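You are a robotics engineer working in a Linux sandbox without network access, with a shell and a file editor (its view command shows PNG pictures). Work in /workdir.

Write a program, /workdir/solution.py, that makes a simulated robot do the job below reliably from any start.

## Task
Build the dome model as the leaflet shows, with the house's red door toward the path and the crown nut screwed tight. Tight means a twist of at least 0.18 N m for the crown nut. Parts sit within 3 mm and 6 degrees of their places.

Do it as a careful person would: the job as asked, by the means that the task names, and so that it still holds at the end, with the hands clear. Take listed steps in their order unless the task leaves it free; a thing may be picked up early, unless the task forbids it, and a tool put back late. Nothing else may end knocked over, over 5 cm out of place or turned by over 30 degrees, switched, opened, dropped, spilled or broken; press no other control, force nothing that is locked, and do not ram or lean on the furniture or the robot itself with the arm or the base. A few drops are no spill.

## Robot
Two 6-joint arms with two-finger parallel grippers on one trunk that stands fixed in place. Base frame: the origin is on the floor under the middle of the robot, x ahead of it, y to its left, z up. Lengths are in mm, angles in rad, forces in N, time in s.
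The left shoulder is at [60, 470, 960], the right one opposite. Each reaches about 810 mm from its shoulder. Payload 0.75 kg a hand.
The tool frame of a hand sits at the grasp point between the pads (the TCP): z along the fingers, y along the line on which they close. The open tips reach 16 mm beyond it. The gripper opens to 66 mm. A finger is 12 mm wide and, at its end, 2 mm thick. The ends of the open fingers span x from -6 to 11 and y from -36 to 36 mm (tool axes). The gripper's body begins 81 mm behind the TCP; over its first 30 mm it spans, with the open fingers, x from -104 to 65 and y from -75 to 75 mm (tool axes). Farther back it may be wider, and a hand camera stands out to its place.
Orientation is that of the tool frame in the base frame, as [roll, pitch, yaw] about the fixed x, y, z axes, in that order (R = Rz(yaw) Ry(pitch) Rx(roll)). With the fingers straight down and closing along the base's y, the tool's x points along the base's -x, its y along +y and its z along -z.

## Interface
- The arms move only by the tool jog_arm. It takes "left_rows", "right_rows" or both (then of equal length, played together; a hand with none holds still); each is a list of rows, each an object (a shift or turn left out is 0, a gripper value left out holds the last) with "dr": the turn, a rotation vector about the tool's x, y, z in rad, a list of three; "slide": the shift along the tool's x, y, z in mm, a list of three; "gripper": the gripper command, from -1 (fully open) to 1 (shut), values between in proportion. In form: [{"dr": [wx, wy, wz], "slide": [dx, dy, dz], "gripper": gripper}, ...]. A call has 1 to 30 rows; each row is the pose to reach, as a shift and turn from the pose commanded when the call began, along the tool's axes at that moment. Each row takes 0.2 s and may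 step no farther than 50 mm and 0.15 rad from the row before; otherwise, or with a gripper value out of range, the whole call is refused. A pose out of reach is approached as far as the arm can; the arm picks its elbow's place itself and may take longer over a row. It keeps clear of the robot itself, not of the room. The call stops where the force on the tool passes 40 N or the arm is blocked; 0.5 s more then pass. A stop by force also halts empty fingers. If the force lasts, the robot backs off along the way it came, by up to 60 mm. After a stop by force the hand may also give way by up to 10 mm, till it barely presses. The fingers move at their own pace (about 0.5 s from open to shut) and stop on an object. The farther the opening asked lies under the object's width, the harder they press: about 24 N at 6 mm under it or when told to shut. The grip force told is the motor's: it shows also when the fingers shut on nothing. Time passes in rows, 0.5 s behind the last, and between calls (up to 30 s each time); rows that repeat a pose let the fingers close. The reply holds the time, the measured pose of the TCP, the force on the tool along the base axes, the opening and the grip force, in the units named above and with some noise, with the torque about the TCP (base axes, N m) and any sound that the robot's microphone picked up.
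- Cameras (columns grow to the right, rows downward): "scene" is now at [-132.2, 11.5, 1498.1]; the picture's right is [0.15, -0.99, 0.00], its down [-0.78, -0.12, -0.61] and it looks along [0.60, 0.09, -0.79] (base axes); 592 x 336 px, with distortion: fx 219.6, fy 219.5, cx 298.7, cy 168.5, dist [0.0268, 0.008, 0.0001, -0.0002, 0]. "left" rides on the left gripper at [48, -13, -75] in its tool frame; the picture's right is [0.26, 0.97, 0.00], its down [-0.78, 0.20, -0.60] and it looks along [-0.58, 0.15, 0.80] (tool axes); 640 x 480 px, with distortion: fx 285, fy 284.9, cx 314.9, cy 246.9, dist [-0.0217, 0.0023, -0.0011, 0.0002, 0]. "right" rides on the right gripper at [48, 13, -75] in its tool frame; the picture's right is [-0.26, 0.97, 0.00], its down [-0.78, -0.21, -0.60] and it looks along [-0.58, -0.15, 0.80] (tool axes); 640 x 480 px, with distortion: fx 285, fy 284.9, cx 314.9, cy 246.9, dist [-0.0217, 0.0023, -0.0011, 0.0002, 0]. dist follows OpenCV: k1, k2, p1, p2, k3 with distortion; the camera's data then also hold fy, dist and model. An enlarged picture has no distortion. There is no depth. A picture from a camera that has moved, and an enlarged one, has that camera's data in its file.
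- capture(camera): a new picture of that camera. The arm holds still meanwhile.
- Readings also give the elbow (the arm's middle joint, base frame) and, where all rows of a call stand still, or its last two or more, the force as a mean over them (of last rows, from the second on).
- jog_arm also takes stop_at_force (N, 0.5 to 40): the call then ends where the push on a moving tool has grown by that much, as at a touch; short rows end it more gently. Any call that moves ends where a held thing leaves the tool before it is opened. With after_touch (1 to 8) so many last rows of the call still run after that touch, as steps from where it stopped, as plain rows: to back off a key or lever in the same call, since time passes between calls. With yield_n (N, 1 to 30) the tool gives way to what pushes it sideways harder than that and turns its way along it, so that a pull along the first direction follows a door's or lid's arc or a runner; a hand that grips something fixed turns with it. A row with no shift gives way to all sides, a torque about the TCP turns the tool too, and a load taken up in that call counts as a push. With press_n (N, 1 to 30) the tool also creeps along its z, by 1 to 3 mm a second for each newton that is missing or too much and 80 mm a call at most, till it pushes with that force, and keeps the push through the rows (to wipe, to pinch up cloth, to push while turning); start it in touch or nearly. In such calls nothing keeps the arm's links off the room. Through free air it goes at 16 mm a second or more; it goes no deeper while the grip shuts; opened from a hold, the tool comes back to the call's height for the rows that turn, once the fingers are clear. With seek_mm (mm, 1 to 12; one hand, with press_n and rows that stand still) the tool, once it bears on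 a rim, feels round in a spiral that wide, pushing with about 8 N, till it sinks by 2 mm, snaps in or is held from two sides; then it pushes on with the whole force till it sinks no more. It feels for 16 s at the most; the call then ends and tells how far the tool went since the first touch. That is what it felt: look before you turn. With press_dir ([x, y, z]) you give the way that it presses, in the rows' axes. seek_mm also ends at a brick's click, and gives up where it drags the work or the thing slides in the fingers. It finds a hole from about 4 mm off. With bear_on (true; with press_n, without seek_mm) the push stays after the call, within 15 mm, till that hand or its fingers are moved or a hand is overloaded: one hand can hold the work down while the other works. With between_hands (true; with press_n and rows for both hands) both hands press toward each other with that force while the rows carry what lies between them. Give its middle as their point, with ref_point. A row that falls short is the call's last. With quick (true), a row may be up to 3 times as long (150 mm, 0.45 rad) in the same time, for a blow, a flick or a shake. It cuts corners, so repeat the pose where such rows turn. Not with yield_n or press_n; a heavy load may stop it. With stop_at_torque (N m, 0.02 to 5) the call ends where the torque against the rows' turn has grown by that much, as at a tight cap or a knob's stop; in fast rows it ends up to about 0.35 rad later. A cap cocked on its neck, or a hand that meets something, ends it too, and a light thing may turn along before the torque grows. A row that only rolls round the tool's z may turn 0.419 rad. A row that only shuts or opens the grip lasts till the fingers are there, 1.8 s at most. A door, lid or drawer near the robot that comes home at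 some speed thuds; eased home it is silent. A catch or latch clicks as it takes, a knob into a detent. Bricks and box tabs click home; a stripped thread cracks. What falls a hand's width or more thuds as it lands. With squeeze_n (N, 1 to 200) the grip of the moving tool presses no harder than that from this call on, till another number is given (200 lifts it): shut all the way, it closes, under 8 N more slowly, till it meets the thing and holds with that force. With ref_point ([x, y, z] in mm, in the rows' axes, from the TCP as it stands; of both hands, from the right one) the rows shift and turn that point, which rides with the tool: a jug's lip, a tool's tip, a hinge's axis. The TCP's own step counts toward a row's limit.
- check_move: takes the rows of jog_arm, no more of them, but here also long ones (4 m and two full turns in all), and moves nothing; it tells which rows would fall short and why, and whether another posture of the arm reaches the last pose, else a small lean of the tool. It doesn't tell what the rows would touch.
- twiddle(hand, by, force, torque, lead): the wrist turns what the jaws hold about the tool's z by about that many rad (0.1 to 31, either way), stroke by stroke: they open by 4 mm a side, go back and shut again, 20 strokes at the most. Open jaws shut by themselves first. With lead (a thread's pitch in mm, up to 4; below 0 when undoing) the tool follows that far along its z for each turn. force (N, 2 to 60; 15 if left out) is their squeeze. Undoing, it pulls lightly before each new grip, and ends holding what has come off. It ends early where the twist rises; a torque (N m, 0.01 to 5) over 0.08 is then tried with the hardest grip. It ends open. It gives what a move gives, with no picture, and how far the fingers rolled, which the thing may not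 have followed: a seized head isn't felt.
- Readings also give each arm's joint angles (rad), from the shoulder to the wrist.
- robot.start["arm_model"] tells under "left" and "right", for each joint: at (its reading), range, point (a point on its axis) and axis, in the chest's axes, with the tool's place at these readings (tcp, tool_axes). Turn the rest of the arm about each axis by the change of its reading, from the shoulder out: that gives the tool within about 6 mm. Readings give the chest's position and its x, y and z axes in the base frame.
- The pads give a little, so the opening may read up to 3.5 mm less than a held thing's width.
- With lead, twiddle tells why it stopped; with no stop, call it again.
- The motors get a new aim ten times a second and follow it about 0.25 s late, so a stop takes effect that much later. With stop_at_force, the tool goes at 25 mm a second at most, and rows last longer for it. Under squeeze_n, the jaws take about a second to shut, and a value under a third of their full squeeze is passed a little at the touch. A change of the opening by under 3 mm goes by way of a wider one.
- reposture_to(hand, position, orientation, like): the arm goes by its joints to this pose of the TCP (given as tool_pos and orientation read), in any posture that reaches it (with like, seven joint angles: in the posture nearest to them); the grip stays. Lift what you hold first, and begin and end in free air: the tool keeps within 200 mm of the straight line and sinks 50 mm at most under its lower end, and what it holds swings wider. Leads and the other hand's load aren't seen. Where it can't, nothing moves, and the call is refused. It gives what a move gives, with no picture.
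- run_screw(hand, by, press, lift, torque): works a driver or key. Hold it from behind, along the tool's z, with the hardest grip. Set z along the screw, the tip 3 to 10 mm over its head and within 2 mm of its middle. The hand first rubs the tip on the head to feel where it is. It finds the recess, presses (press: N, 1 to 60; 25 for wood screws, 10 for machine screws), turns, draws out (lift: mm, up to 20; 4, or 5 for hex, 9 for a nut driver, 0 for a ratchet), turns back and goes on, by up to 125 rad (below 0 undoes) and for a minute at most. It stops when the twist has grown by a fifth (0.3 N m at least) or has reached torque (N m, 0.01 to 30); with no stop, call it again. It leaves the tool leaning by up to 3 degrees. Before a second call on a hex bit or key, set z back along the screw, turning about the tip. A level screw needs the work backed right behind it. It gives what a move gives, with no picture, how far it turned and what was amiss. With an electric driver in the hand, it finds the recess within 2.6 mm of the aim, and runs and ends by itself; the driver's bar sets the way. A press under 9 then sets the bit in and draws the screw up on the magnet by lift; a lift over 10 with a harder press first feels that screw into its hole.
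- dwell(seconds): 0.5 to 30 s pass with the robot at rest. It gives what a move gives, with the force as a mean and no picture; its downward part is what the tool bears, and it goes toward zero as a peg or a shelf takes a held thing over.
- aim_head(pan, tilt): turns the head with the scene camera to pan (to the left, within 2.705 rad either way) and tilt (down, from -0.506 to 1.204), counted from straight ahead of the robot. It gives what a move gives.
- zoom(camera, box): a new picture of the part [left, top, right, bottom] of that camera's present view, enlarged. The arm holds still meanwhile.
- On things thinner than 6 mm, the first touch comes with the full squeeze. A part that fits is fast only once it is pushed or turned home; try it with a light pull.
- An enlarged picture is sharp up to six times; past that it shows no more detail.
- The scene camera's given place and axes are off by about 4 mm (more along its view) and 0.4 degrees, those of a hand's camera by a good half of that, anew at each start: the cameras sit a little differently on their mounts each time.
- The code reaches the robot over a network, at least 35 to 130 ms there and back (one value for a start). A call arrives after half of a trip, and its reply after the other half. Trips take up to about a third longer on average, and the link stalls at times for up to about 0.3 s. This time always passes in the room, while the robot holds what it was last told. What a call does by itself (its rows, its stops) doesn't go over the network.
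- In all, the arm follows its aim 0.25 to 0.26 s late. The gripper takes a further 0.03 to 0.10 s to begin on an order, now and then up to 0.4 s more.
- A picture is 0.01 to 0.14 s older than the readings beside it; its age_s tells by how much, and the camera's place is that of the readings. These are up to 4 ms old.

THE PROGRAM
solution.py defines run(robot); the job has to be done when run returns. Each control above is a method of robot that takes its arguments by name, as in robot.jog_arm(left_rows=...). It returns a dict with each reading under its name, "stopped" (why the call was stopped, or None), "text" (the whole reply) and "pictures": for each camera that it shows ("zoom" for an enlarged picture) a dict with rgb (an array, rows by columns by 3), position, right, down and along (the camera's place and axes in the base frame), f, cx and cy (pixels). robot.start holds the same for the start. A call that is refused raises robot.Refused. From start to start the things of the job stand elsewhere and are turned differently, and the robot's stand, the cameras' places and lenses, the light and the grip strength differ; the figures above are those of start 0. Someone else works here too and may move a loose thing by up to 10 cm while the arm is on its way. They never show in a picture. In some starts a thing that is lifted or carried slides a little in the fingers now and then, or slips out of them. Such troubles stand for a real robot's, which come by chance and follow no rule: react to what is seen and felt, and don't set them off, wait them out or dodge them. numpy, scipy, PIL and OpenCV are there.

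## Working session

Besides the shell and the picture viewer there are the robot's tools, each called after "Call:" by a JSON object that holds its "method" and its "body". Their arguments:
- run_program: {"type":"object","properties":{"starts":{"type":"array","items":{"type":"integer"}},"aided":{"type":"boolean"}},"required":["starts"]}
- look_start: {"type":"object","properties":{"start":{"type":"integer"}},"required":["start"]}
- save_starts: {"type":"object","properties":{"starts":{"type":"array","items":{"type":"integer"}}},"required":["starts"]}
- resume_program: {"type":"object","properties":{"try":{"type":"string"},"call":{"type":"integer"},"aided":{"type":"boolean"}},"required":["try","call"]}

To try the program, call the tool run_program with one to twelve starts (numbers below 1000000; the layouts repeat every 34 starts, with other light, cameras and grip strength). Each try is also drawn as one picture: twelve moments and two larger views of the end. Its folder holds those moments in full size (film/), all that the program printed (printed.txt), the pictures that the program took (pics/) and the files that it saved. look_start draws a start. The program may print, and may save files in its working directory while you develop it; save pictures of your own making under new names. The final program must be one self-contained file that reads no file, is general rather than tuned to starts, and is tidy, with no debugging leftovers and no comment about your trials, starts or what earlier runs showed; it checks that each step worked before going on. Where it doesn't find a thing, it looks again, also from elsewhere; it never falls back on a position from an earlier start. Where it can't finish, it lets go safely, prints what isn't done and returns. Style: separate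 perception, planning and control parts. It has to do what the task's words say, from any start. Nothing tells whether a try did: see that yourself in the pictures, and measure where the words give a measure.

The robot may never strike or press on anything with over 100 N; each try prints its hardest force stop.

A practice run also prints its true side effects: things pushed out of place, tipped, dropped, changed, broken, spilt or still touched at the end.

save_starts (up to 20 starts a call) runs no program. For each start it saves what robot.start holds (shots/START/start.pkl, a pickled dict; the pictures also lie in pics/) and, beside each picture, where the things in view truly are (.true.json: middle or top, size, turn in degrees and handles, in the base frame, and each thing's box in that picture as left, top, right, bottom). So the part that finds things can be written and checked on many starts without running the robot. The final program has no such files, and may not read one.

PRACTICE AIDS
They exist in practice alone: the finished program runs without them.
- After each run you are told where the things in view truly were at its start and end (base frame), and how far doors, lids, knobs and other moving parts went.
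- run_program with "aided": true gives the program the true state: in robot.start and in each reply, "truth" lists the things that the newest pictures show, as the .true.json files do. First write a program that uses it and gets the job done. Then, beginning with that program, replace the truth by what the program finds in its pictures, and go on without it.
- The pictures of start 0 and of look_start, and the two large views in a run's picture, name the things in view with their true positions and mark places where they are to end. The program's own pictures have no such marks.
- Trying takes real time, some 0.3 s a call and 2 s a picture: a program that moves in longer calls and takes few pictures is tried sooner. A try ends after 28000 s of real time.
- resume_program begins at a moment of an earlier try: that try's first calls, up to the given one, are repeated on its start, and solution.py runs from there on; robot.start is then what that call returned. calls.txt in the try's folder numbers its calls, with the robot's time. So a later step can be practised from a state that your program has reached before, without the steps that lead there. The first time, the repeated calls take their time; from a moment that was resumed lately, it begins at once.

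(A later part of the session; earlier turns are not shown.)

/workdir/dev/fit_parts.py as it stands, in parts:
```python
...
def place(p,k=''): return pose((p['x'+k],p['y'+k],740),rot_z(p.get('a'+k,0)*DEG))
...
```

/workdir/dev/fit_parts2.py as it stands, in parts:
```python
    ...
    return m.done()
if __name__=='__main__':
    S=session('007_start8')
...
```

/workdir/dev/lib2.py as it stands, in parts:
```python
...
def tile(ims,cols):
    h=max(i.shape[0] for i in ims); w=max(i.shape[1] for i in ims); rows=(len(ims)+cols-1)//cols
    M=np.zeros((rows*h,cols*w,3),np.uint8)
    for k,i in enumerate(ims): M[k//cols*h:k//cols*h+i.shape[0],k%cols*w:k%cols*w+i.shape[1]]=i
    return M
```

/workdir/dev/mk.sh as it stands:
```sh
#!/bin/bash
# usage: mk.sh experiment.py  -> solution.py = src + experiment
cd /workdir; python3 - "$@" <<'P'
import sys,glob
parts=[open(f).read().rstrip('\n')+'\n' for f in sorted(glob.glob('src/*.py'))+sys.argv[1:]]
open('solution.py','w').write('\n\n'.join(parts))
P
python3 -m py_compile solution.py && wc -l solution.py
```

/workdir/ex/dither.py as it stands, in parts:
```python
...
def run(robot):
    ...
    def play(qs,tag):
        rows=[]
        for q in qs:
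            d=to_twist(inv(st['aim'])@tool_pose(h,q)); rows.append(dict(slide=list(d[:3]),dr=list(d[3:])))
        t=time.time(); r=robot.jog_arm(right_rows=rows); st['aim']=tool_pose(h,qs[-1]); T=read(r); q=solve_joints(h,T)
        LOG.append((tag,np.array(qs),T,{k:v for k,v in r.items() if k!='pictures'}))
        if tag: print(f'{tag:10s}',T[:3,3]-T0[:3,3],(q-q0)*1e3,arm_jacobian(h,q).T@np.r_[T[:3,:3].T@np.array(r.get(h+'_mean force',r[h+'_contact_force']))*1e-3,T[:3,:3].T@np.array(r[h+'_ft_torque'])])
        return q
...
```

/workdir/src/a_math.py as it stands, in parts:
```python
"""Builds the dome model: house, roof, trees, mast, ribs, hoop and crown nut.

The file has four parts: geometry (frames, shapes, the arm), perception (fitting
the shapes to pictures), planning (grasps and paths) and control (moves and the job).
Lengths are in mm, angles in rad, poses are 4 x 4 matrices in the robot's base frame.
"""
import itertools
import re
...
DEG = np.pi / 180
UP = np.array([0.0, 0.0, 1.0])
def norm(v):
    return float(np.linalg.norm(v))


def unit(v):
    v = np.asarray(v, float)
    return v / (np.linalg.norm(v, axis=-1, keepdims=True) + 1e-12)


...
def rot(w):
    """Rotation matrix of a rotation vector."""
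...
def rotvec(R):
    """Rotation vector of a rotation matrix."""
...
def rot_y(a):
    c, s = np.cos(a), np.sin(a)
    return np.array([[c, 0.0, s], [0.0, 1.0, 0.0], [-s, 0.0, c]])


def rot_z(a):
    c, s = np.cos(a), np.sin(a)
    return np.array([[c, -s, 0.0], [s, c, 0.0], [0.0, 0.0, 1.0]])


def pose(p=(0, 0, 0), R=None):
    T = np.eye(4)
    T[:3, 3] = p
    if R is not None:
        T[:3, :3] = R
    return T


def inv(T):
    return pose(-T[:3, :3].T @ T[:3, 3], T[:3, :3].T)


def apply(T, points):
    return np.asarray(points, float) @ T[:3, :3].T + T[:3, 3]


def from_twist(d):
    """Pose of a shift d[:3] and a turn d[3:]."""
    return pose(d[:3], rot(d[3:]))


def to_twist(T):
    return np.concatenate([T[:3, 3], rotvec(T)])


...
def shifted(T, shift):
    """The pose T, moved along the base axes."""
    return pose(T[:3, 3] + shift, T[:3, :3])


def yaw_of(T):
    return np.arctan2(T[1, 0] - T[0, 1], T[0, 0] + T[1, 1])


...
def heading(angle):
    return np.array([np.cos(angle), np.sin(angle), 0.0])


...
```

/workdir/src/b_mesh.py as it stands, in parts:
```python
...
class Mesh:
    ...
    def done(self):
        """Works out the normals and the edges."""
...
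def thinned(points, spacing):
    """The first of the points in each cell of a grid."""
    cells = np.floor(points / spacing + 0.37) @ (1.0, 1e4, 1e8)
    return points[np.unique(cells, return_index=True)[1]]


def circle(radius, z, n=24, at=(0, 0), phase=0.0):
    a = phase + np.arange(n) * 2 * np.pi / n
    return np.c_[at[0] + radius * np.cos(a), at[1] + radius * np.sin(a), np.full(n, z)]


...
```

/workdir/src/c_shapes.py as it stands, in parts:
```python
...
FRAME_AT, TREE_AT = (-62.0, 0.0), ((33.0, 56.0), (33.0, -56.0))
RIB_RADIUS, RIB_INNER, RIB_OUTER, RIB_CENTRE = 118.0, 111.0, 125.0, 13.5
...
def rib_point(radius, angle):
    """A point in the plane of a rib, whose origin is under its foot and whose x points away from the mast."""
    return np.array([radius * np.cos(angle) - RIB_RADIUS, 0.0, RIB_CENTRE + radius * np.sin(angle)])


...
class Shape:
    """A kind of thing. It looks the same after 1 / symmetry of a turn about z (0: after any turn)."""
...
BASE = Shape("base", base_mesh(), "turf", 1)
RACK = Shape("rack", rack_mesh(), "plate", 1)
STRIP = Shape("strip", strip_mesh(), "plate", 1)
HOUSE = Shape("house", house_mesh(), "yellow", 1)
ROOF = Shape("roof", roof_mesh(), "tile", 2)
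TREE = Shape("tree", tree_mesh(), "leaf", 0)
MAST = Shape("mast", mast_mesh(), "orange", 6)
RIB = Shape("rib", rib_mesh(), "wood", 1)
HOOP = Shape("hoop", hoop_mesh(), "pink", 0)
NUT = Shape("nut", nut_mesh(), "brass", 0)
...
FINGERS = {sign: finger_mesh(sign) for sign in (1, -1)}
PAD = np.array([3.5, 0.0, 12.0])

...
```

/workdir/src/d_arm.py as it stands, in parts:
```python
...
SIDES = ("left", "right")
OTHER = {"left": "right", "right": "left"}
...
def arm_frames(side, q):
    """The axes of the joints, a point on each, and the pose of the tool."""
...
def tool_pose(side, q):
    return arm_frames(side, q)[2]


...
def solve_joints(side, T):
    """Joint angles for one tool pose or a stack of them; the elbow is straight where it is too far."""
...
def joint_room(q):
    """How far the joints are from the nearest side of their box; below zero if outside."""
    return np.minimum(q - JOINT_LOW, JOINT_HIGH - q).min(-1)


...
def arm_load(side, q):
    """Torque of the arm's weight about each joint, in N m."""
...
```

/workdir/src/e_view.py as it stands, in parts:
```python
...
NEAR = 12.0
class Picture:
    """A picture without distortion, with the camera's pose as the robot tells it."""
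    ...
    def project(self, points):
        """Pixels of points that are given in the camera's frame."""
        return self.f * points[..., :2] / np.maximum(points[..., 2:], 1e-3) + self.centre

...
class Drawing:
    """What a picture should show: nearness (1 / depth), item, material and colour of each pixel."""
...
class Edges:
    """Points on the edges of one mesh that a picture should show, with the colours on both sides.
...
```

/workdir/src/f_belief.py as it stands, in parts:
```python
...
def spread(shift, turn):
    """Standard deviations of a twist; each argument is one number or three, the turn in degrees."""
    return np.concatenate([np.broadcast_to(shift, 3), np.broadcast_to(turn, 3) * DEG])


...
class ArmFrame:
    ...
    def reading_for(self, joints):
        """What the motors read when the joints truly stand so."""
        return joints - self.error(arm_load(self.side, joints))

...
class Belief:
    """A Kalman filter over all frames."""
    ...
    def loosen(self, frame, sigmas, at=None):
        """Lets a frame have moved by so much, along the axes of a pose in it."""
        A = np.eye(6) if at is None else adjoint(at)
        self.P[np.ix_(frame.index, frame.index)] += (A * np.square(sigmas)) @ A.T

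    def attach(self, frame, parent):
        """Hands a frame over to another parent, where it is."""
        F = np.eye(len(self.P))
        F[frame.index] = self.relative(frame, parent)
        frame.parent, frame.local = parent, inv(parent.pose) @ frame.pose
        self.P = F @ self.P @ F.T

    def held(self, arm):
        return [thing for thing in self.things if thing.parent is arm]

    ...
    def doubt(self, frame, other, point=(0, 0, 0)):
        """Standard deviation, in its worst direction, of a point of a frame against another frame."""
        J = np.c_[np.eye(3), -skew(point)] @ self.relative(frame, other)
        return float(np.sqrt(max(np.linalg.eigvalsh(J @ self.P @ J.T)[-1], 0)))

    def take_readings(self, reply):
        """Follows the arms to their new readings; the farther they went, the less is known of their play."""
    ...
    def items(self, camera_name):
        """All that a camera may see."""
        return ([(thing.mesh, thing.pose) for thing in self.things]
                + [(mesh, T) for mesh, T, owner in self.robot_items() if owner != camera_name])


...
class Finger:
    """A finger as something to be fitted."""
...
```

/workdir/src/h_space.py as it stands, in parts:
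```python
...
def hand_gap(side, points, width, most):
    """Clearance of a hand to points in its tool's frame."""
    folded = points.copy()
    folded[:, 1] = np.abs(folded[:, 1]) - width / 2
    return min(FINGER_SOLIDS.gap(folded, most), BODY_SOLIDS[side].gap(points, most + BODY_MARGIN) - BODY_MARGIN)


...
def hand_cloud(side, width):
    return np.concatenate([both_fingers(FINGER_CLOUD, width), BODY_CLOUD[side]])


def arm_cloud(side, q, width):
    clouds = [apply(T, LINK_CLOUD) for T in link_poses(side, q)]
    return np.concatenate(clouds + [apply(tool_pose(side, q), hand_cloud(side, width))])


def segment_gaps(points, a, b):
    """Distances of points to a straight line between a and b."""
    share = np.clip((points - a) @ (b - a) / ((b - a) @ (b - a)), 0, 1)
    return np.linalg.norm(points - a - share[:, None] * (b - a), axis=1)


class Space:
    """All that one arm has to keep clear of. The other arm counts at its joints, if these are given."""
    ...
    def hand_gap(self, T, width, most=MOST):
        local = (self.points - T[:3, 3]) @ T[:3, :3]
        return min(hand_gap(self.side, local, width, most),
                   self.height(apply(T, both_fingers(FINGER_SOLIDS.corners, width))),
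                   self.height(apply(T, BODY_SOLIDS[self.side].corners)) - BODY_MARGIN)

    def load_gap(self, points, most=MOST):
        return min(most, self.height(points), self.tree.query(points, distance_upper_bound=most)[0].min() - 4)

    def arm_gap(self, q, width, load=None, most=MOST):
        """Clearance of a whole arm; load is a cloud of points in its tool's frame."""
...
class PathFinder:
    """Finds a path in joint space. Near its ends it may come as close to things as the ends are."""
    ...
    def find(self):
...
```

```bash
cd /workdir && sed -i 's/^PAD = np.array(\[3.5, 0.0, 12.0\])/PAD = np.array([3.0, 0.0, 9.0])/' src/c_shapes.py && sed -i 's/^import itertools/import functools\nimport itertools/' src/a_math.py && cat > src/i_grasps.py <<'EOF'
# =============================================================================
# Planning: grasps, and routes from a thing's pose to its place
# =============================================================================

OPEN = 66.0
X_AXIS, Y_AXIS = np.eye(3)[:2]
BACK, LIFT = 65.0, 42.0


def pinches(shape):
    """Where a shape can be pinched: (point, closing axis, width, how ill that suits setting it in)."""
    if shape is HOUSE:
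        return [((0, 0, z), axis, width, cost + z / 100)
                for z in (17, 24) for axis, width, cost in ((Y_AXIS, 34, 0), (X_AXIS, 46, 0.1))]
    if shape is ROOF:
        return [((0, 0, 16), X_AXIS, 50, 0), ((0, 0, 13), Y_AXIS, 40, 1.2)]
    if shape is TREE:
        return [((0, 0, 41), X_AXIS, 26, 0), ((0, 0, 16), X_AXIS, 8, 1.0)]
    if shape is MAST:
        return [((0, 0, z), heading(a), width, cost) for a in np.arange(0, 60, 15) * DEG
                for z, width, cost in ((55, 13.8, 0), (85, 13.8, 0.3), (129, 54, 1.2))]
    if shape is HOOP:
        return [((108.35, 0, z), X_AXIS, 7.3, (z - 9) / 10) for z in (9, 11)]
    if shape is NUT:
        return [((0, 0, z), X_AXIS, 25.8, (z - 12.5) / 6) for z in (12.5, 14.5)] + [((0, 0, 3), X_AXIS, 38, 5)]
    faces = [(rib_point(RIB_RADIUS, a), Y_AXIS, 6) for a in np.arange(12, 80, 8) * DEG]
    edges = [(rib_point(RIB_RADIUS, a), rot_y(-a)[0:3, 0], 14) for a in np.array([14, 44, 58, 72]) * DEG]
    return [(point, axis, width, -point[0] / 45 + point[2] / 200 + (width > 6) * 0.6)
            for point, axis, width in faces + edges]


def backed(T, distance):
    """Tool poses drawn back along their fingers."""
    return T @ pose((0, 0, -distance))


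def lifted(T, height):
    return pose((0, 0, height)) @ T


def opening(width):
    """How far the fingers open on their way to a thing."""
    return min(OPEN, width + 20)


def loosened(width):
    """How far they open to let go of it."""
    return min(OPEN, width + 10)


def symmetry_turns(shape):
    count = shape.symmetry or 24
    return np.array([pose(R=rot_z(k * 2 * np.pi / count)) for k in range(count)])


class Grasps:
    """All ways to hold a shape: tool poses in its frame. Those of one kind differ by its symmetry alone."""

    def __init__(self, shape):
        found = []
        for point, axis, width, cost in pinches(shape):
            first = unit(np.cross(axis, np.cross(axis, UP)))
            for sign, angle in itertools.product((1, -1)[:1 + shape.symmetry % 2], np.arange(-180, 180, 10) * DEG):
                z = rot(axis * angle) @ first
                tool = pose(point, np.c_[np.cross(sign * axis, z), sign * axis, z]) @ pose(-PAD)
                if self.fits(shape, tool, width):
                    found.append((tool, width, cost))
        turns = symmetry_turns(shape)
        self.tools = np.array([turn @ tool for tool, _, _ in found for turn in turns])
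        self.widths, self.costs = np.repeat([row[1:] for row in found], len(turns), axis=0).T
        self.copies = len(turns)

    @staticmethod
    def fits(shape, tool, width):
        """The hand touches the shape nowhere but at the pinch."""
        points = apply(inv(tool), shape.cloud)
        checks = [(0, width + 2, 0.6)] + [(back, loosened(width), 1.2) for back in (0, 12, 25, 45)]
        return all(hand_gap(side, points + (0, 0, back), gap, 3) > least
                   for back, gap, least in checks for side in SIDES[:1 + (back == 0)])


grasps_of = functools.lru_cache(None)(Grasps)


def posture_cost(side, stacks):
    """How ill the arm stands at the worst of several stacks of tool poses; infinite if out of reach."""
    q = solve_joints(side, np.asarray(stacks))
    room = joint_room(q).min(0)
    jump = np.abs(q - q[0]).max((0, -1))
    cost = np.maximum(1 - room / 0.3, 0) ** 2 + np.maximum(0.5 - q[0, ..., 4], 0) + 0.03 * np.abs(q[0, ..., 3:]).sum(-1)
    return np.where((room > 0.04) & (jump < 0.9), cost, np.inf)


def clearance_cost(space, checks):
    """Cost of the tightest of some (tool pose, opening, least clearance); infinite if one is too tight."""
    spare = 8.0
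    for T, width, least in checks:
        spare = min(spare, space.hand_gap(T, width, least + spare) - least)
        if spare < 0:
            return np.inf
    return 0.7 * (1 - spare / 8) ** 2


def pick_costs(space, tools, widths):
    costs = posture_cost(space.side, [tools, backed(tools, BACK), lifted(tools, LIFT)])
    for i in np.flatnonzero(np.isfinite(costs)):
        T, wide = tools[i], opening(widths[i])
        costs[i] += clearance_cost(space, [(T, wide, 1.5), (backed(T, 20), wide, 4), (backed(T, 40), wide, 5),
                                           (backed(T, BACK), wide, 10), (lifted(T, 20), widths[i], 3),
                                           (lifted(T, LIFT), widths[i], 5)])
    return costs


def place_costs(space, tools, widths):
    costs = posture_cost(space.side, [tools, backed(tools, BACK), lifted(tools, LIFT)])
    for i in np.flatnonzero(np.isfinite(costs)):
        T, wide = tools[i], loosened(widths[i])
        costs[i] += clearance_cost(space, [(T, wide, 1.5), (backed(T, 20), wide, 4), (backed(T, 40), wide, 5),
                                           (backed(T, BACK), wide, 8), (lifted(T, 20), widths[i], 3),
                                           (lifted(T, LIFT), widths[i], 6)])
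    return costs


class Hold:
    """A hand on a thing: the tool's pose in the thing's frame."""

    def __init__(self, side, tool, width):
        self.side, self.tool, self.width = side, tool, width


MEETING_TURNS = Rotation.random(700, random_state=0).as_matrix()


class Router:
    """Plans how a thing gets to its place: which hand picks it up, and how it is handed over on the way."""

    HANDOVER = 1.2

    def __init__(self, belief, thing, goal, other_cost=None):
        self.belief, self.thing, self.goal = belief, thing, goal
        self.grasps = grasps = grasps_of(thing.shape)
        self.spaces = {side: Space(belief, side, skip=[thing]) for side in SIDES}
        self.placing = {}
        for side in SIDES:
            costs = place_costs(self.spaces[side], goal @ grasps.tools, grasps.widths) + grasps.costs
            self.placing[side] = np.repeat(costs.reshape(-1, grasps.copies).min(1), grasps.copies)

    def hold(self, side, index):
        return Hold(side, self.grasps.tools[index], self.grasps.widths[index])

    def varied(self, costs, count, apart=0.3):
        """Indices of some cheap grasps that are unlike each other."""
        chosen, costs = [], costs.copy()
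        while len(chosen) < count and np.isfinite(costs.min()):
            chosen.append(int(np.argmin(costs)))
            change = self.grasps.tools - self.grasps.tools[chosen[-1]]
            costs[np.linalg.norm(change[:, :3] * (1, 1, 1, 0.015), axis=(1, 2)) < 1.5 * apart] = np.inf
        return chosen

    def best_goal(self, hold):
        """The cheapest of the equivalent goals for a hold, with its cost."""
        goals = self.goal @ symmetry_turns(self.thing.shape)
        costs = place_costs(self.spaces[hold.side], goals @ hold.tool, np.full(len(goals), hold.width))
        return costs.min(), goals[np.argmin(costs)]

    @staticmethod
    def sharing_cost(giver, taker):
        """Cost of two hands being on the thing together; infinite if they would touch."""
        spare = 12.0
        for taker_back, giver_back in ((0, 0), (15, 0), (0, 15), (35, 0), (0, 35), (BACK, 0), (0, BACK)):
            T = inv(backed(taker.tool, taker_back)) @ backed(giver.tool, giver_back)
            for width in (giver.width, loosened(giver.width)):
                points = apply(T, hand_cloud(giver.side, width))
                spare = min(spare, hand_gap(taker.side, points, opening(taker.width), spare + 5) - 5)
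                if spare < 0:
                    return np.inf
        return 0.6 * (1 - spare / 12) ** 2

    def meeting(self, giver, taker):
        """The cheapest pose of the thing in the air that both hands reach, with its cost."""
        middle = (giver.tool[:3, 3] + taker.tool[:3, 3]) / 2
        table, base = self.spaces["left"].table, self.spaces["left"].base
        poses = np.tile(np.eye(4), (4, len(MEETING_TURNS), 1, 1))
        poses[..., :3, :3] = MEETING_TURNS
        x = np.clip(base[0] - 150, 320, 380)
        places = np.array([(x, 0, table + 210), (x, 70, table + 230), (x, -70, table + 230), (x, 0, table + 290)])
        poses[..., :3, 3] = places[:, None] - MEETING_TURNS @ middle
        poses = poses.reshape(-1, 4, 4)
        costs = (poses[:, :3, :3] @ middle + poses[:, :3, 3] - table - 210)[:, 2] / 400
        for hold in (giver, taker):
            costs = costs + posture_cost(hold.side, [poses @ hold.tool, poses @ backed(hold.tool, BACK)])
        for i in np.argsort(costs)[:25]:
            if np.isfinite(costs[i]) and self.can_meet(poses[i], giver, taker):
                return 0.5 * costs[i], poses[i]
        return np.inf, None

    def can_meet(self, T, giver, taker):
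        if self.spaces["left"].load_gap(apply(T, self.thing.shape.cloud[::5]), 30) < 25:
            return False
        joints = {hold.side: solve_joints(hold.side, T @ hold.tool) for hold in (giver, taker)}
        for side, q in joints.items():
            elbow, wrist = arm_frames(side, q)[1][2:4]
            other = arm_cloud(OTHER[side], joints[OTHER[side]], OPEN)
            if self.spaces[side].arm_gap(q, OPEN, most=35) < 30 or segment_gaps(other, elbow, wrist).min() < 80:
                return False
        return True

    def one_handover(self, giver, limit=np.inf):
        """(cost, the taker's hold, the meeting pose) of the cheapest way with one handover."""
        side, best, tried = OTHER[giver.side], (limit, None, None), 0
        for i in self.varied(self.placing[side], 60, 0.2):
            cost = self.placing[side][i] + self.HANDOVER
            if cost >= best[0] or tried >= 12:
                break
            taker = self.hold(side, i)
            cost += self.sharing_cost(giver, taker)
            if cost < best[0]:
                more, T = self.meeting(giver, taker)
                tried += 1
                if cost + more < best[0]:
                    best = cost + more, taker, T
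        return best

    def two_handovers(self, giver, limit=np.inf):
        """Likewise, where the thing has to come back to the hand that has it."""
        best, tried = (limit, None, None), 0
        least = self.placing[giver.side].min() + 2 * self.HANDOVER
        weight = np.linalg.norm(self.grasps.tools[:, :3, 3] - self.thing.shape.centre, axis=1) / 300
        for i in self.varied(weight + self.grasps.costs / 10, 90, 0.5):
            if least >= best[0] or tried >= 8:
                break
            taker = self.hold(OTHER[giver.side], i)
            cost = self.HANDOVER + self.sharing_cost(giver, taker)
            if cost + least - self.HANDOVER < best[0]:
                more, T = self.meeting(giver, taker)
                if T is not None:
                    rest, last, _ = self.one_handover(taker, best[0] - cost - more)
                    tried += 1
                    if last is not None:
                        best = cost + more + rest, taker, T
        return best

    def handover(self, giver, limit=np.inf):
        one = self.one_handover(giver, limit)
        two = self.two_handovers(giver, one[0])
        return one if two[1] is None else two

    def pick(self):
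        """(cost, hold, handovers needed) of the cheapest way to start; the hold is None if there is none."""
        tools = self.thing.pose @ self.grasps.tools
        picking = {side: pick_costs(self.spaces[side], tools, self.grasps.widths) for side in SIDES}
        best = (np.inf, None, 0)
        for side in SIDES:
            costs = picking[side] + self.placing[side]
            if costs.min() < best[0]:
                best = costs.min(), self.hold(side, np.argmin(costs)), 0
        for count, onward, choices in ((1, self.one_handover, 8), (2, self.two_handovers, 2)):
            for side in SIDES:
                costs = picking[side] + self.grasps.costs / 10
                for i in self.varied(costs, choices, 0.4):
                    rest, taker, _ = onward(self.hold(side, i), best[0] - costs[i])
                    if taker is not None:
                        best = costs[i] + rest, self.hold(side, i), count
        return best
EOF
cat > dev/world.py <<'EOF'
from lib2 import *
NAMES={'plywood rib':RIB,'model tree':TREE,'dome mast':MAST,'model house':HOUSE,'house roof':ROOF,'pink hoop':HOOP,'crown nut':NUT}
def truth_of(s):
    d=json.load(open(f'/workdir/shots/{s}/pics/000_scene.true.json')); d=d if isinstance(d,list) else d.get('things',d)
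    return d
def world(s,truth=None):
    st=pickle.load(open(f'/workdir/shots/{s}/start.pkl','rb')); B=Belief(st,Picture(st['pictures']['scene']))
    B.put(B.table,None,pose((0,0,740)),spread((0,0,.5),0)); tr=truth or truth_of(s)
    b=[t for t in tr if 'turf' in t['name']][0]; bx,by=b['centre'][:2]
    B.base=B.add(B.table,pose((bx,by,0)),spread(1,1),BASE)
    rack=B.add(B.table,pose((bx+25,by+307.5,0)),spread(1,1),RACK); B.add(rack,pose((-114.3,1.8,0)),spread(1,1),STRIP)
    for k in range(6): B.add(rack,pose((0,(k-2.5)*37,9),rot_z(np.pi)),spread(1,1),RIB)
    for t in tr:
        sh=NAMES.get(t['name'])
        if sh and sh is not RIB: B.add(B.table,pose((*t['centre'][:2],t['foot_top_z'][0]-740),rot_z((t['yaw']+30*(sh is MAST))*DEG)),spread(1,1),sh)
    return B
def goals():
    g=[(HOUSE,pose((*FRAME_AT,18),rot_z(-np.pi/2))),(ROOF,pose((*FRAME_AT,43.5),rot_z(-np.pi/2)))]
    g+=[(TREE,pose((*a,18))) for a in TREE_AT[::-1]]+[(MAST,pose((0,0,18)))]
    g+=[(RIB,pose(118*heading(a*DEG)+18*UP,rot_z(a*DEG))) for a in (330,30,270,90,210,150)]
    return g+[(HOOP,pose((0,0,102))),(NUT,pose((0,0,163)))]
def describe(h,goal):
    T=goal@h.tool; z=T[:3,2]; p=apply(h.tool,PAD)
    return f'{h.side[0]} at{np.round(p)} w{h.width:.0f} lean{np.degrees(np.arccos(-z[2])):.0f} az{np.degrees(np.arctan2(z[1],z[0])):.0f} cam{"under" if T[2,0]<0 else "over"}'
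if __name__=='__main__':
  for s in map(int,sys.argv[1:]):
    B=world(s); print('start',s,B.base.pose[:2,3]); done=[]
    for sh,g in goals():
        c=[t for t in B.things if t.shape is sh and t not in done]
        if not c: print('missing',sh.name); continue
        th=c[0]; goal=B.base.pose@g; t0=time.time()
        R=Router(B,th,goal); cost,h,n=R.pick(); txt=''
        if h is not None:
            txt='pick '+describe(h,th.pose)
            for k in range(n):
                c2,h,T=(R.two_handovers if n-k==2 else R.one_handover)(h)
            c3,gg=R.best_goal(h); txt+=f' | place({c3:.2f}) '+describe(h,gg)
        print(f'  {sh.name:6s}{np.degrees(yaw_of(g)):5.0f} cost {cost:.2f} n={n} {time.time()-t0:.1f}s',txt,flush=True)
        B.put(th,B.base,g,spread(1,1)); done.append(th)
EOF
cd dev && time python3 world.py 0 8
```

```text
start 0 [570.   0.]
  house   -90 cost 0.81 n=0 0.6s pick r at[ 0.  0. 24.] w34 lean40 az169 camunder | place(0.39) r at[ 0.  0. 24.] w34 lean40 az90 camunder
  roof    -90 cost 1.12 n=0 0.2s pick r at[ 0.  0. 16.] w50 lean50 az17 camunder | place(0.39) r at[ 0.  0. 16.] w50 lean50 az-0 camunder
  tree      0 cost inf n=0 1.0s 
  tree      0 cost 0.25 n=0 0.7s pick l at[ 0.  0. 41.] w26 lean40 az-50 camunder | place(0.15) l at[ 0.  0. 41.] w26 lean40 az-45 camunder
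  mast      0 cost 0.41 n=0 2.4s pick l at[ 0.  0. 55.] w14 lean50 az78 camunder | place(0.27) l at[ 0.  0. 55.] w14 lean50 az-60 camunder
  rib     -30 cost 3.57 n=1 0.8s pick l at[-3.  0. 38.] w6 lean60 az-0 camunder | place(0.29) r at[-33.   0.  95.] w14 lean76 az46 camover
  rib      30 cost 4.81 n=2 0.9s pick l at[-23.   0.  83.] w6 lean30 az-0 camunder | place(0.98) l at[-4.  0. 42.] w14 lean61 az-52 camunder
  rib     -90 cost 2.39 n=1 1.1s pick l at[-59.   0. 116.] w6 lean30 az-0 camunder | place(0.59) r at[-3.  0. 38.] w6 lean60 az90 camover
  rib      90 cost 0.95 n=0 0.9s pick l at[-14.   0.  69.] w6 lean30 az-0 camunder | place(0.22) l at[-14.   0.  69.] w6 lean30 az-90 camunder
  rib    -150 cost 2.04 n=1 1.0s pick l at[-45.   0. 106.] w6 lean10 az-0 camunder | place(0.30) r at[-3.  0. 38.] w6 lean60 az30 camover
  rib     150 cost 0.31 n=0 0.7s pick l at[-3.  0. 38.] w6 lean20 az-0 camunder | place(0.04) l at[-3.  0. 38.] w6 lean20 az-30 camunder
  hoop      0 cost 0.81 n=0 1.1s pick r at[-28. 105.  11.] w7 lean20 az14 camunder | place(0.10) r at[-28. 105.  11.] w7 lean20 az90 camunder
  nut       0 cost 0.67 n=0 2.1s pick r at[ 0. -0. 14.] w26 lean50 az-81 camunder | place(0.05) r at[ 0. -0. 14.] w26 lean50 az30 camunder
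start 8 [420. 100.]
  house   -90 cost 0.45 n=0 0.6s pick r at[ 0.  0. 24.] w34 lean40 az-147 camover | place(0.11) r at[ 0.  0. 24.] w34 lean40 az90 camover
  roof    -90 cost 0.49 n=0 0.3s pick l at[ 0.  0. 16.] w50 lean30 az-73 camunder | place(0.19) l at[ 0.  0. 16.] w50 lean30 az-0 camunder
  tree      0 cost 0.05 n=0 1.5s pick l at[ 0.  0. 41.] w26 lean10 az-20 camunder | place(0.03) l at[ 0.  0. 41.] w26 lean10 az-45 camunder
  tree      0 cost 0.06 n=0 1.7s pick l at[ 0.  0. 41.] w26 lean0 az0 camover | place(0.04) l at[ 0.  0. 41.] w26 lean0 az0 camover
  mast      0 cost 0.27 n=0 3.0s pick l at[ 0.  0. 55.] w14 lean50 az-60 camunder | place(0.13) l at[ 0.  0. 55.] w14 lean50 az-0 camunder
  rib     -30 cost 2.16 n=0 0.8s pick l at[-33.   0.  95.] w6 lean10 az180 camunder | place(0.14) l at[-33.   0.  95.] w6 lean10 az-30 camunder
  rib      30 cost 1.34 n=0 0.9s pick l at[-14.   0.  69.] w6 lean10 az-0 camunder | place(0.24) l at[-14.   0.  69.] w6 lean10 az-150 camunder
  rib     -90 cost 1.87 n=1 1.2s pick l at[-59.   0. 116.] w6 lean0 az0 camover | place(0.09) r at[-3.  0. 38.] w6 lean40 az90 camover
  rib      90 cost 1.05 n=0 1.0s pick l at[-14.   0.  69.] w6 lean20 az-0 camunder | place(0.08) l at[-14.   0.  69.] w6 lean20 az-90 camunder
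  rib    -150 cost 1.09 n=0 1.2s pick l at[-14.   0.  69.] w6 lean20 az-0 camunder | place(0.10) l at[-14.   0.  69.] w6 lean20 az30 camunder
  rib     150 cost 0.30 n=0 0.8s pick l at[-3.  0. 38.] w6 lean10 az-0 camunder | place(0.04) l at[-3.  0. 38.] w6 lean10 az-30 camunder
  hoop      0 cost 0.72 n=0 1.7s pick r at[54. 94. 11.] w7 lean10 az-133 camover | place(0.10) r at[54. 94. 11.] w7 lean10 az-15 camover
  nut       0 cost 0.61 n=0 3.0s pick r at[ 0. -0. 14.] w26 lean40 az73 camunder | place(0.02) r at[ 0. -0. 14.] w26 lean40 az60 camunder
real	0m31.853s
user	0m31.886s
sys	0m0.088s
```

```bash
cd /workdir/dev && python3 - <<'P'
from lib2 import *
D=pickle.load(open('/workdir/runs/009_start8/D.pkl','rb'))
U=[d for d in D if d[0]=='U']; Dn=[d for d in D if d[0]=='D']
L=[];M=[];W=[]
for u,d in zip(U,Dn):
    h=u[1]; q=u[2]; eu=solve_joints(h,pose(u[3],u[4]))-q; ed=solve_joints(h,pose(d[3],d[4]))-q
    L.append(arm_load(h,q)); M.append((eu+ed)/2); W.append((ed-eu)/2)
    print(h[0],np.round(q,2),np.round(L[-1],2),np.round(M[-1]*1e3),np.round(W[-1]*1e3))
L,M,W=map(np.array,(L,M,W))
for j in range(6):
    A=np.c_[L[:,j],np.ones(len(L))]; c=np.linalg.lstsq(A,M[:,j]*1e3,rcond=None)[0]; c2=np.linalg.lstsq(np.c_[abs(L[:,j]),np.ones(len(L))],W[:,j]*1e3,rcond=None)[0]
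    print(j,c,np.std(A@c-M[:,j]*1e3),'play',np.median(W[:,j])*1e3,c2)
P
```

```text
r [-0.21  0.2   1.67  0.85  1.33  2.04] [ 0.    5.33  3.05 -0.43 -0.13 -0.05] [ 2. 23.  7.  1. -4. -4.] [-1.  7. 18.  6. -1. -6.]
r [ 0.82  0.32  1.55 -0.62  1.56  2.78] [ 0.    5.76  2.84  0.42 -0.28  0.05] [ -4.  26.   3.   4. -11.  -1.] [ 1. 14.  2.  3.  6. -2.]
r [ 0.24  0.26  1.42  0.67  1.26 -0.59] [ 0.    6.06  3.47 -0.44  0.17  0.05] [-4. 27.  3.  1.  3. -4.] [ 3. 14.  5.  1.  4.  2.]
r [ 0.41  0.21  1.62  0.18  0.8  -1.29] [ 0.    5.84  3.49 -0.18  0.35 -0.04] [ 2. 23.  9.  1. -5.  2.] [3. 8. 8. 3. 1. 2.]
r [ 0.07 -0.17  1.92 -0.33  0.91 -0.26] [ 0.    3.77  3.61  0.13  0.39 -0.05] [ 4. 17. 16.  0. -8.  6.] [ 4. 11.  3.  3.  6.  2.]
r [ 0.47  0.37  1.26  0.15  1.34 -0.11] [ 0.    6.62  3.46 -0.11  0.22  0.01] [-3. 23.  9.  1. -2. -3.] [ 1. 13.  4.  3.  7.  5.]
r [ 0.55 -0.42  2.32 -0.94  1.18 -0.53] [ 0.    1.93  3.28  0.43  0.   -0.07] [ 2. 17.  7.  8. -6.  9.] [-1.  9.  5.  3. -0. -2.]
r [ 0.75  0.33  1.3   0.03  1.28 -2.38] [ 0.    6.29  3.31 -0.1   0.08 -0.02] [-1. 26.  2.  1.  2. -1.] [ 1. 12. 10.  3.  0. -0.]
r [ 0.76  0.31  1.43 -0.16  1.15  1.43] [0.   6.27 3.39 0.21 0.19 0.02] [-1. 18. 15.  4. -8.  2.] [ 1. 14.  5.  3.  5.  2.]
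r [ 0.2  -0.19  2.1  -0.67  1.19 -2.52] [ 0.    3.07  3.03  0.35 -0.1   0.05] [ 2. 17. 13.  3. -7. 10.] [4. 9. 8. 4. 3. 4.]
r [-0.11 -0.23  2.1  -0.11  0.66  2.65] [0.   3.24 3.42 0.1  0.32 0.04] [-1. 15. 14.  4. -6. -2.] [ 3.  7.  8.  7.  3. -1.]
r [ 0.42  0.38  1.23 -0.24  1.06  1.93] [0.   6.74 3.52 0.25 0.28 0.06] [ 2. 29. -1.  2.  6.  4.] [ 2. 15.  3.  5.  6.  0.]
r [ 0.08  0.06  1.6   0.11  1.44 -0.08] [ 0.    4.87  3.36 -0.08  0.14  0.01] [ 1. 19. 15.  2. -9.  1.] [ 4. 11.  6.  2.  6.  1.]
r [-0.44  0.54  1.34  1.01  1.37  0.47] [ 0.    7.17  3.18 -0.51 -0.09  0.07] [ 3. 26.  8. -4. -7. -2.] [ 1. 14.  8.  2.  1.  2.]
l [-0.04 -0.32  2.04  0.43  1.19 -2.46] [ 0.    2.55  3.3  -0.34  0.06 -0.05] [  5.  10. -13.  -6.  15.  10.] [-1. 11.  3.  4.  9. -3.]
l [0.08 0.17 1.62 0.02 0.91 2.11] [0.   5.53 3.4  0.08 0.25 0.04] [ 3. 15. -9. -5. 18.  7.] [ 0. 11.  9.  8.  5. -4.]
l [ 0.28 -0.24  2.13 -0.72  1.42 -0.55] [ 0.    2.83  3.1   0.38 -0.07 -0.05] [ -2.   3.  -6.   5.  10. -13.] [ 1.  7. 10.  4.  3.  2.]
l [-0.05  0.28  1.47 -0.86  1.22 -0.67] [ 0.    6.13  3.42  0.42  0.1  -0.07] [ -0.  20.  -8.   6.   8. -11.] [ 3. 11. 14.  3.  3.  7.]
l [-0.6   0.07  1.55  0.19  1.34 -2.11] [ 0.    4.84  3.3  -0.22  0.07 -0.03] [ 2. 13. -7. -1. 15.  4.] [ 2. 11. 10.  1.  5.  2.]
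l [-0.52  0.47  1.25 -0.08  0.84  0.42] [0.   7.31 3.67 0.08 0.46 0.02] [ -3.  22. -16.   3.  21.  -2.] [-1. 18.  3.  5.  7.  1.]
l [-0.29  0.09  1.88  0.05  0.35  0.57] [0.   5.22 3.55 0.05 0.57 0.05] [-2. 11. -1.  4. 14. -1.] [ 2.  7. 12.  1.  4. -0.]
l [-0.62  0.43  1.33  0.81  0.95 -3.02] [ 0.    6.88  3.41 -0.46  0.09 -0.08] [  0.  26. -21. -12.  15.  16.] [ 3. 14. 11.  4.  0.  2.]
l [-0.09 -0.03  1.92  0.41  1.07  0.42] [ 0.    4.29  3.3  -0.18  0.19  0.04] [  3.   8. -10.  -8.  17.  12.] [ 1. 11. 10.  4. -0.  1.]
l [-0.86 -0.01  1.86  0.28  1.23 -0.39] [ 0.    4.35  3.26 -0.21  0.13  0.03] [-2.  6.  0. -0. 12.  2.] [ 0. 10.  5.  2.  7.  4.]
l [ 0.27  0.04  1.63 -0.21  1.29  2.69] [0.   4.64 3.25 0.19 0.02 0.03] [-2. 15. -9.  1. 13. -5.] [ 5. 12.  7.  2.  4.  6.]
l [-0.34  0.55  1.14  0.91  1.61 -0.52] [ 0.    7.26  3.23 -0.58 -0.05  0.08] [ 1. 21. -8. -4.  6. 13.] [-0. 19. -0.  3. 10.  4.]
l [-0.75  0.66  0.98  0.7   1.32 -3.04] [ 0.    7.71  3.26 -0.46  0.01 -0.07] [ -1.  24. -11.  -4.   7.   9.] [ 2. 17.  1.  4.  6.  6.]
l [ 0.08 -0.05  1.78  0.03  1.22 -0.04] [ 0.    4.29  3.44 -0.02  0.24  0.  ] [ -3.  13. -13.  -1.  18.  -1.] [ 1.  7. 13.  4. -0.  1.]
0 [0.    0.046] 2.5157293848835685 play 1.3320944261435257 [0.    1.601]
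1 [3.051 2.267] 4.733633015521804 play 11.071090958493846 [1.525 3.541]
2 [-4.377 14.111] 10.445703299943977 play 7.376827295379917 [-1.832 13.309]
3 [10.199  0.648] 3.0928310210632177 play 3.3758100057848446 [-1.176  3.72 ]
4 [16.002  2.534] 9.57473935029036 play 3.9200447232047297 [1.889 3.53 ]
5 [2.134 1.955] 6.867293850881593 play 1.9098157239096776 [14.853  0.706]
```

```bash
cd /workdir && cat > src/j_motion.py <<'EOF'
# =============================================================================
# Control: moving a hand and taking pictures
# =============================================================================

class Setback(Exception):
    """A step did not work out."""


class Link:
    """The robot's calls; each reply brings the belief up to date."""

    def __init__(self, robot, belief, reply):
        self.robot, self.belief, self.reply = robot, belief, reply

    def call(self, name, **arguments):
        try:
            reply = getattr(self.robot, name)(**arguments)
        except self.robot.Refused as refusal:
            raise Setback(f"{name} was refused: {refusal}") from refusal
        if "left_width" in reply:
            self.reply = reply
            self.belief.take_readings(reply)
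        return reply


def between(A, B, share):
    """A pose on the straight way from A to B."""
    return A @ from_twist(to_twist(inv(A) @ B) * share)


class Hand:
    """Moves one arm. Its joints sag under their load and trail their command by some play, so the
    command leads the wanted pose by both, and by a trim that is learnt from the readings."""

    GIVE = np.array([0, 3.3, 1.0, 10, 16, 0]) * 1e-3
    PLAY = np.array([2.5, 3.5, 7.0, 3.0, 3.5, 2.0]) * 1e-3
    PLAY_PER_LOAD = np.array([0, 1.4, 0, 0, 0, 0]) * 1e-3

    def __init__(self, link, side):
        self.link, self.side, self.arm = link, side, link.belief.arms[side]
        self.aim, self.lost = tool_pose(side, self.arm.read), True
        self.trim, self.trend = np.zeros(6), np.zeros(6)

    @property
    def load(self):
        """The thing in the fingers, if any."""
        return next(iter(self.link.belief.held(self.arm)), None)

    def lead(self, read):
        load = arm_load(self.side, read)
        return (self.PLAY + self.PLAY_PER_LOAD * np.abs(load)) * self.trend - self.GIVE * load

    def regain_aim(self):
        """Sets the command afresh to where the tool is; it must be in free air."""
        self.trim, self.trend = np.zeros(6), np.zeros(6)
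        aim = tool_pose(self.side, self.arm.read + self.lead(self.arm.read))
        self.link.call("reposture_to", hand=self.side, position=aim[:3, 3].tolist(),
                       orientation=Rotation.from_matrix(aim[:3, :3]).as_euler("xyz").tolist())
        self.aim, self.lost = aim, False

    def send(self, aims, gripper=None, **options):
        """Takes the command through some poses, in as few calls as it can; gives the last reply."""
        steps = [self.aim]
        for aim in aims:
            start, change = steps[-1], to_twist(inv(steps[-1]) @ aim)
            count = int(max(norm(change[:3]) / 47, norm(change[3:]) / 0.125)) + 1
            steps += [between(start, aim, (k + 1) / count) for k in range(count)]
        steps = steps[1:]
        while True:
            twists = [to_twist(inv(self.aim) @ step) for step in steps[:30]]
            twists = list(itertools.takewhile(lambda twist: norm(twist[3:]) < 1.9, twists))
            rows = [{"slide": twist[:3].tolist(), "dr": twist[3:].tolist()} for twist in twists]
            if gripper is not None:
                rows[0]["gripper"] = gripper
            reply = self.link.call("jog_arm", **{self.side + "_rows": rows}, **options)
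            self.aim, steps = steps[len(rows) - 1], steps[len(rows):]
            if reply["stopped"] or "out of reach" in reply:
                self.aim, self.lost = tool_pose(self.side, self.arm.read), True
                return reply
            if not steps:
                return reply

    def play(self, joints, learn=True, **options):
        """Moves the joints through a list of true angles, one row for each."""
        reads = [self.arm.reading_for(q) for q in joints]
        aims, last = [], self.arm.read
        for read in reads:
            moving = np.abs(read - last) > 1.5e-3
            self.trend = np.where(moving, np.sign(read - last), self.trend)
            last = np.where(moving, read, last)
            aims.append(tool_pose(self.side, read + self.lead(read) + self.trim))
        reply = self.send(aims, **options)
        if reply["stopped"] or "out of reach" in reply:
            raise Setback(f"the {self.side} arm stopped: {reply['stopped'] or 'out of reach'}")
        if learn:
            self.trim = np.clip(self.trim + 0.9 * (reads[-1] - self.arm.read), -0.05, 0.05)

    def travel(self, path, **options):
        """Follows a path in joint space, easing in and out."""
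        path = np.array(path)
        along = np.concatenate([[0], np.cumsum(np.linalg.norm(np.diff(path, axis=0) * PathFinder.SCALE, axis=1) + 1e-6)])
        stops = [0.0]
        while stops[-1] < along[-1]:
            stops.append(stops[-1] + min(48, 12 + 0.55 * min(stops[-1], along[-1] - stops[-1] - 12)))
        joints = np.array([np.interp(stops[1:], along, column) for column in path.T]).T
        self.play(joints, **options)

    def glide(self, T, stride=12.0, **options):
        """Moves the tool in a straight line to a true pose."""
        start = self.arm.pose
        change = to_twist(inv(start) @ T)
        count = int(max(norm(change[:3]) / stride, norm(change[3:]) / 0.06)) + 1
        joints = solve_joints(self.side, np.array([between(start, T, (k + 1) / count) for k in range(count)]))
        if joint_room(joints).min() < -0.12:
            raise Setback(f"the {self.side} arm does not reach there")
        self.play(joints, **options)

    def nudge(self, shift, learn=True, **options):
        """Shifts the command along the base axes without turning it."""
        before = self.arm.read
        reply = self.send([shifted(self.aim, shift)], **options)
        moved = self.arm.read - before
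        self.trend = np.where(np.abs(moved) > (1e-3, 2.5e-3, 4e-3, 4e-3, 4e-3, 4e-3), np.sign(moved), self.trend)
        if learn and not reply["stopped"]:
            self.trim = np.clip(solve_joints(self.side, self.aim) - self.arm.read - self.lead(self.arm.read), -0.05, 0.05)
        return reply

    def set_fingers(self, width):
        self.send([self.aim], gripper=float(np.clip(1 - 2 * width / OPEN, -1, 1)))
        return self.arm.width


class Eyes:
    """Takes enlarged pictures and fits the belief to them."""

    def __init__(self, link, lenses):
        self.link, self.belief, self.lenses = link, link.belief, lenses

    def take(self, name, point=None, radius=None):
        """A picture of a ball round a point, as far as the camera sees it; the whole view if none is given."""
        lens = self.lenses[name]
        half, middle = lens.size / 2, lens.size / 2
        if point is not None:
            seen = apply(inv(self.belief.cameras[name].pose), point)
            if seen[2] > NEAR:
                half = half * np.clip(lens.f * radius * norm(seen) / seen[2] ** 2 / half[1], 1 / 6, 1)
                middle = np.clip(lens.project(seen), half, lens.size - half)
        box = np.concatenate([middle - half, middle + half]).round().astype(int).tolist()
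        return Picture(self.link.call("zoom", camera=name, box=box)["pictures"]["zoom"])

    def look(self, name, things, point=None, radius=None):
        return Fit(self.belief, name, self.take(name, point, radius)).run(things)
EOF
cat > dev/harness.py <<'EOF'
# ---- dev harness (not part of the final program)
import pickle as _pickle, glob as _glob, json as _json, os as _os, time as _time
np.set_printoptions(precision=2, suppress=True, linewidth=220)
NAMES={'plywood rib':RIB,'model tree':TREE,'dome mast':MAST,'model house':HOUSE,'house roof':ROOF,'pink hoop':HOOP,'crown nut':NUT}
class Logged:
    def __init__(s,robot,first=0): s.r=robot; s.start=robot.start; s.Refused=robot.Refused; s.n=first; s.log=[]; s.f=open('calls.pkl','wb')
    def __getattr__(s,name):
        def f(**a):
            t=_time.time(); r=getattr(s.r,name)(**a); s.n+=1
            _pickle.dump((s.n,name,a,{k:v for k,v in r.items() if k!='pictures'},_time.time()-t),s.f); s.f.flush()
            return r
        return f
def _globals_by_id():
    d={}
    for k,v in list(globals().items()):
        if isinstance(v,Shape): d[id(v)]=('g',k); d[id(v.mesh)]=('m',k)
        elif isinstance(v,type) and v.__module__==Shape.__module__: d[id(v)]=('g',k)
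    return d
def checkpoint(robot,state,tag):
    ids=_globals_by_id()
    class P(_pickle.Pickler):
        def persistent_id(s,o): return ('r',) if o is robot else ids.get(id(o))
    with open(f'ck_{robot.n}.pkl','wb') as f: P(f).dump(state)
    _json.dump({k:robot.lastreply[k] for k in('clock','left_tool_pos','right_tool_pos')} if hasattr(robot,'lastreplyx') else {},open(f'ck_{robot.n}.json','w'))
    print(f'== checkpoint {robot.n} {tag}',flush=True)
def load_checkpoint(robot,path):
    class U(_pickle.Unpickler):
        def persistent_load(s,p): return robot if p[0]=='r' else globals()[p[1]] if p[0]=='g' else globals()[p[1]].mesh
    robot.n=int(path.split('ck_')[-1][:-4]); return U(open(path,'rb')).load()
def truth_world(start):
    for s in range(20):
        st=_pickle.load(open(f'/workdir/shots/{s}/start.pkl','rb'))
        if np.allclose(st['left_tool_pos']+st['right_tool_pos'],list(start['left_tool_pos'])+list(start['right_tool_pos']),atol=1.5): break
    tr=_json.load(open(f'/workdir/shots/{s}/pics/000_scene.true.json')); tr=tr if isinstance(tr,list) else tr.get('things',tr)
    B=Belief(start,Picture(start['pictures']['scene'])); B.put(B.table,None,pose((0,0,740)),spread((0,0,.5),0))
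    bx,by=[t for t in tr if 'turf' in t['name']][0]['centre'][:2]; flat=spread((2,2,.1),(.1,.1,1.5))
    B.base=B.add(B.table,pose((bx,by,0)),flat,BASE)
    rack=B.add(B.table,pose((bx+25,by+307.5,0)),flat,RACK); B.add(rack,pose((-114.3,1.8,0)),flat,STRIP)
    for k in range(6): B.add(rack,pose((0,(k-2.5)*37,9),rot_z(np.pi)),spread((1,1,.3),1),RIB)
    for t in tr:
        sh=NAMES.get(t['name'])
        if sh and sh is not RIB: B.add(B.table,pose((*t['centre'][:2],t['foot_top_z'][0]-740),rot_z((t['yaw']+30*(sh is MAST))*DEG)),flat,sh)
    return B
def overlay(pic,cam,items,gamma=0.8):
    dr=Drawing(pic,cam,items); im=(255*(pic.rgb[:,:,::-1]/255.)**gamma).astype(np.uint8).copy()
    for m,T in items:
        e=Edges(dr,m,inv(cam)@T,spacing=5,most=5000)
        for p in e.pixel: cv2.circle(im,tuple(np.round(p*16).astype(int)),9,(255,255,0),-1,cv2.LINE_AA,4)
    return im
def tw(T): return to_twist(T)*np.r_[1,1,1,[1/DEG]*3]
_look=Eyes.look
def _dev_look(s,name,things,point=None,radius=None):
    before={t:t.pose for t in things if isinstance(t,Thing)}; c0=s.belief.cameras[name].pose
    f=_look(s,name,things,point,radius); n=s.link.robot.n
    print(f'   [{n}] look {name}:',' '.join(f'{getattr(getattr(t,"shape",0),"name","finger")}:{q:.2f}/{f.counts[t]}' for t,q in f.quality.items()),'cam',tw(inv(c0)@s.belief.cameras[name].pose),flush=True)
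    cv2.imwrite(f'ov_{n:04d}.jpg',overlay(f.picture,f.camera_pose,s.belief.items(name)),[1,88])
    return f
Eyes.look=_dev_look
EOF
cat > ex/e1.py <<'EOF'
def park_q(side): return solve_joints(side,pose((300,560*(1 if side=='left' else -1),1090),rot_z(0.35*(1 if side=='left' else -1))@np.diag([-1.,1,-1])))
def go(B,hand,T=None,q=None,**o):
    q=solve_joints(hand.side,T) if q is None else q
    th=hand.load; load=None if th is None else apply(th.local,thinned(th.shape.cloud,10))
    t=_time.time(); p=PathFinder(Space(B,hand.side,B.arms[OTHER[hand.side]].joints),hand.arm.joints,q,hand.arm.width,load).find()
    t1=_time.time()-t; hand.travel(p,**o); print(f'   go {hand.side} nodes {len(p)} plan {t1:.1f}s err',hand.arm.pose[:3,3]-tool_pose(hand.side,q)[:3,3],'trim',hand.trim*1e3,flush=True)
def err(hand,T,point=PAD):
    return np.r_[apply(T,point)-apply(hand.arm.pose,point),rotvec(T[:3,:3]@hand.arm.pose[:3,:3].T)/DEG]
def run(robot):
    robot=Logged(robot); start=robot.start; B=truth_world(start); L=Link(robot,B,start)
    H={s:Hand(L,s) for s in SIDES}; E=Eyes(L,{k:Picture(v) for k,v in start['pictures'].items()})
    for s in SIDES:
        Fit(B,s,E.lenses[s]).run([Finger(B.arms[s],k) for k in(1,-1)]); H[s].regain_aim()
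    for s in SIDES: go(B,H[s],q=park_q(s))
    E.look('scene',B.things,B.base.pose[:3,3]+(0,0,0),400)
    th=[t for t in B.things if t.shape is HOUSE][0]; G=pose((*FRAME_AT,18),rot_z(-np.pi/2))
    R=Router(B,th,B.base.pose@G); c,hold,n=R.pick(); h=H[hold.side]; print(c,n,hold.side,apply(hold.tool,PAD))
    h.set_fingers(opening(hold.width)); print('width',h.arm.width,opening(hold.width))
    go(B,h,backed(th.pose@hold.tool,BACK+25)); E.look(h.side,B.things)
    h.glide(backed(th.pose@hold.tool,40)); print(err(h,backed(th.pose@hold.tool,40))); E.look(h.side,[th],th.middle,60)
    for d in (25,10,0,0,0):
        T=backed(th.pose@hold.tool,d); h.glide(T); print(d,err(h,T),h.trend,flush=True)
    E.look(h.side,[th]); checkpoint(robot,(B,L,H,E,th,hold),'at grasp')
    p0=h.arm.pose; print('width',h.set_fingers(0),L.reply[h.side+'_grip_force'],tw(inv(p0)@h.arm.pose))
    B.attach(th,h.arm); l0=th.local; B.loosen(th,spread(1.5,3),pose(th.shape.centre))
    E.look(h.side,[th]); print('in hand',tw(inv(l0)@th.local))
    h.glide(lifted(h.arm.pose,LIFT)); B.loosen(th,spread(1,2),pose(th.shape.centre))
    E.look(h.side,[th]); print('in hand',tw(inv(l0)@th.local),h.arm.width)
    want=lambda z: B.base.pose@lifted(G,z)@inv(th.local)
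    go(B,h,want(45)); B.loosen(th,spread(.5,1),pose(th.shape.centre)); E.look(h.side,B.things); print('in hand',tw(inv(l0)@th.local),h.arm.width)
    for z in (28,18):
        h.glide(want(z)); print(z,err(h,want(z),th.local[:3,3]))
    E.look(h.side,[th,B.base],th.pose[:3,3],70); E.look('scene',[th,B.base],th.pose[:3,3],70)
    checkpoint(robot,(B,L,H,E,th,hold),'hover')
    print('doubt',B.doubt(th,B.base))
    for z in (14,11,9,8,7.5,7,7,7,6.5,6.5,6.5):
        e=err(h,want(z),th.local[:3,3]); h.nudge(e[:3]); print(z,err(h,want(z),th.local[:3,3]),h.trend,L.reply[h.side+'_contact_force'],flush=True)
    E.look(h.side,[th,B.base],th.pose[:3,3],70); print(err(h,want(6.5),th.local[:3,3]))
    checkpoint(robot,(B,L,H,E,th,hold),'low')
    for z in (5,3,1,-1,-3):
        e=err(h,want(z),th.local[:3,3]); h.nudge(np.r_[e[:2]*.5,-2],learn=False); print(z,err(h,want(0),th.local[:3,3]),L.reply[h.side+'_contact_force'],flush=True)
    E.look(h.side,[th,B.base],th.pose[:3,3],70)
    B.attach(th,B.base); h.set_fingers(loosened(hold.width)); h.glide(backed(h.arm.pose,BACK)); B.loosen(th,spread(2,3)); E.look(h.side,[th,B.base],th.pose[:3,3],70); print(tw(inv(G)@th.local))
EOF
dev/mk.sh dev/harness.py ex/e1.py
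```

```text
1783 solution.py
```

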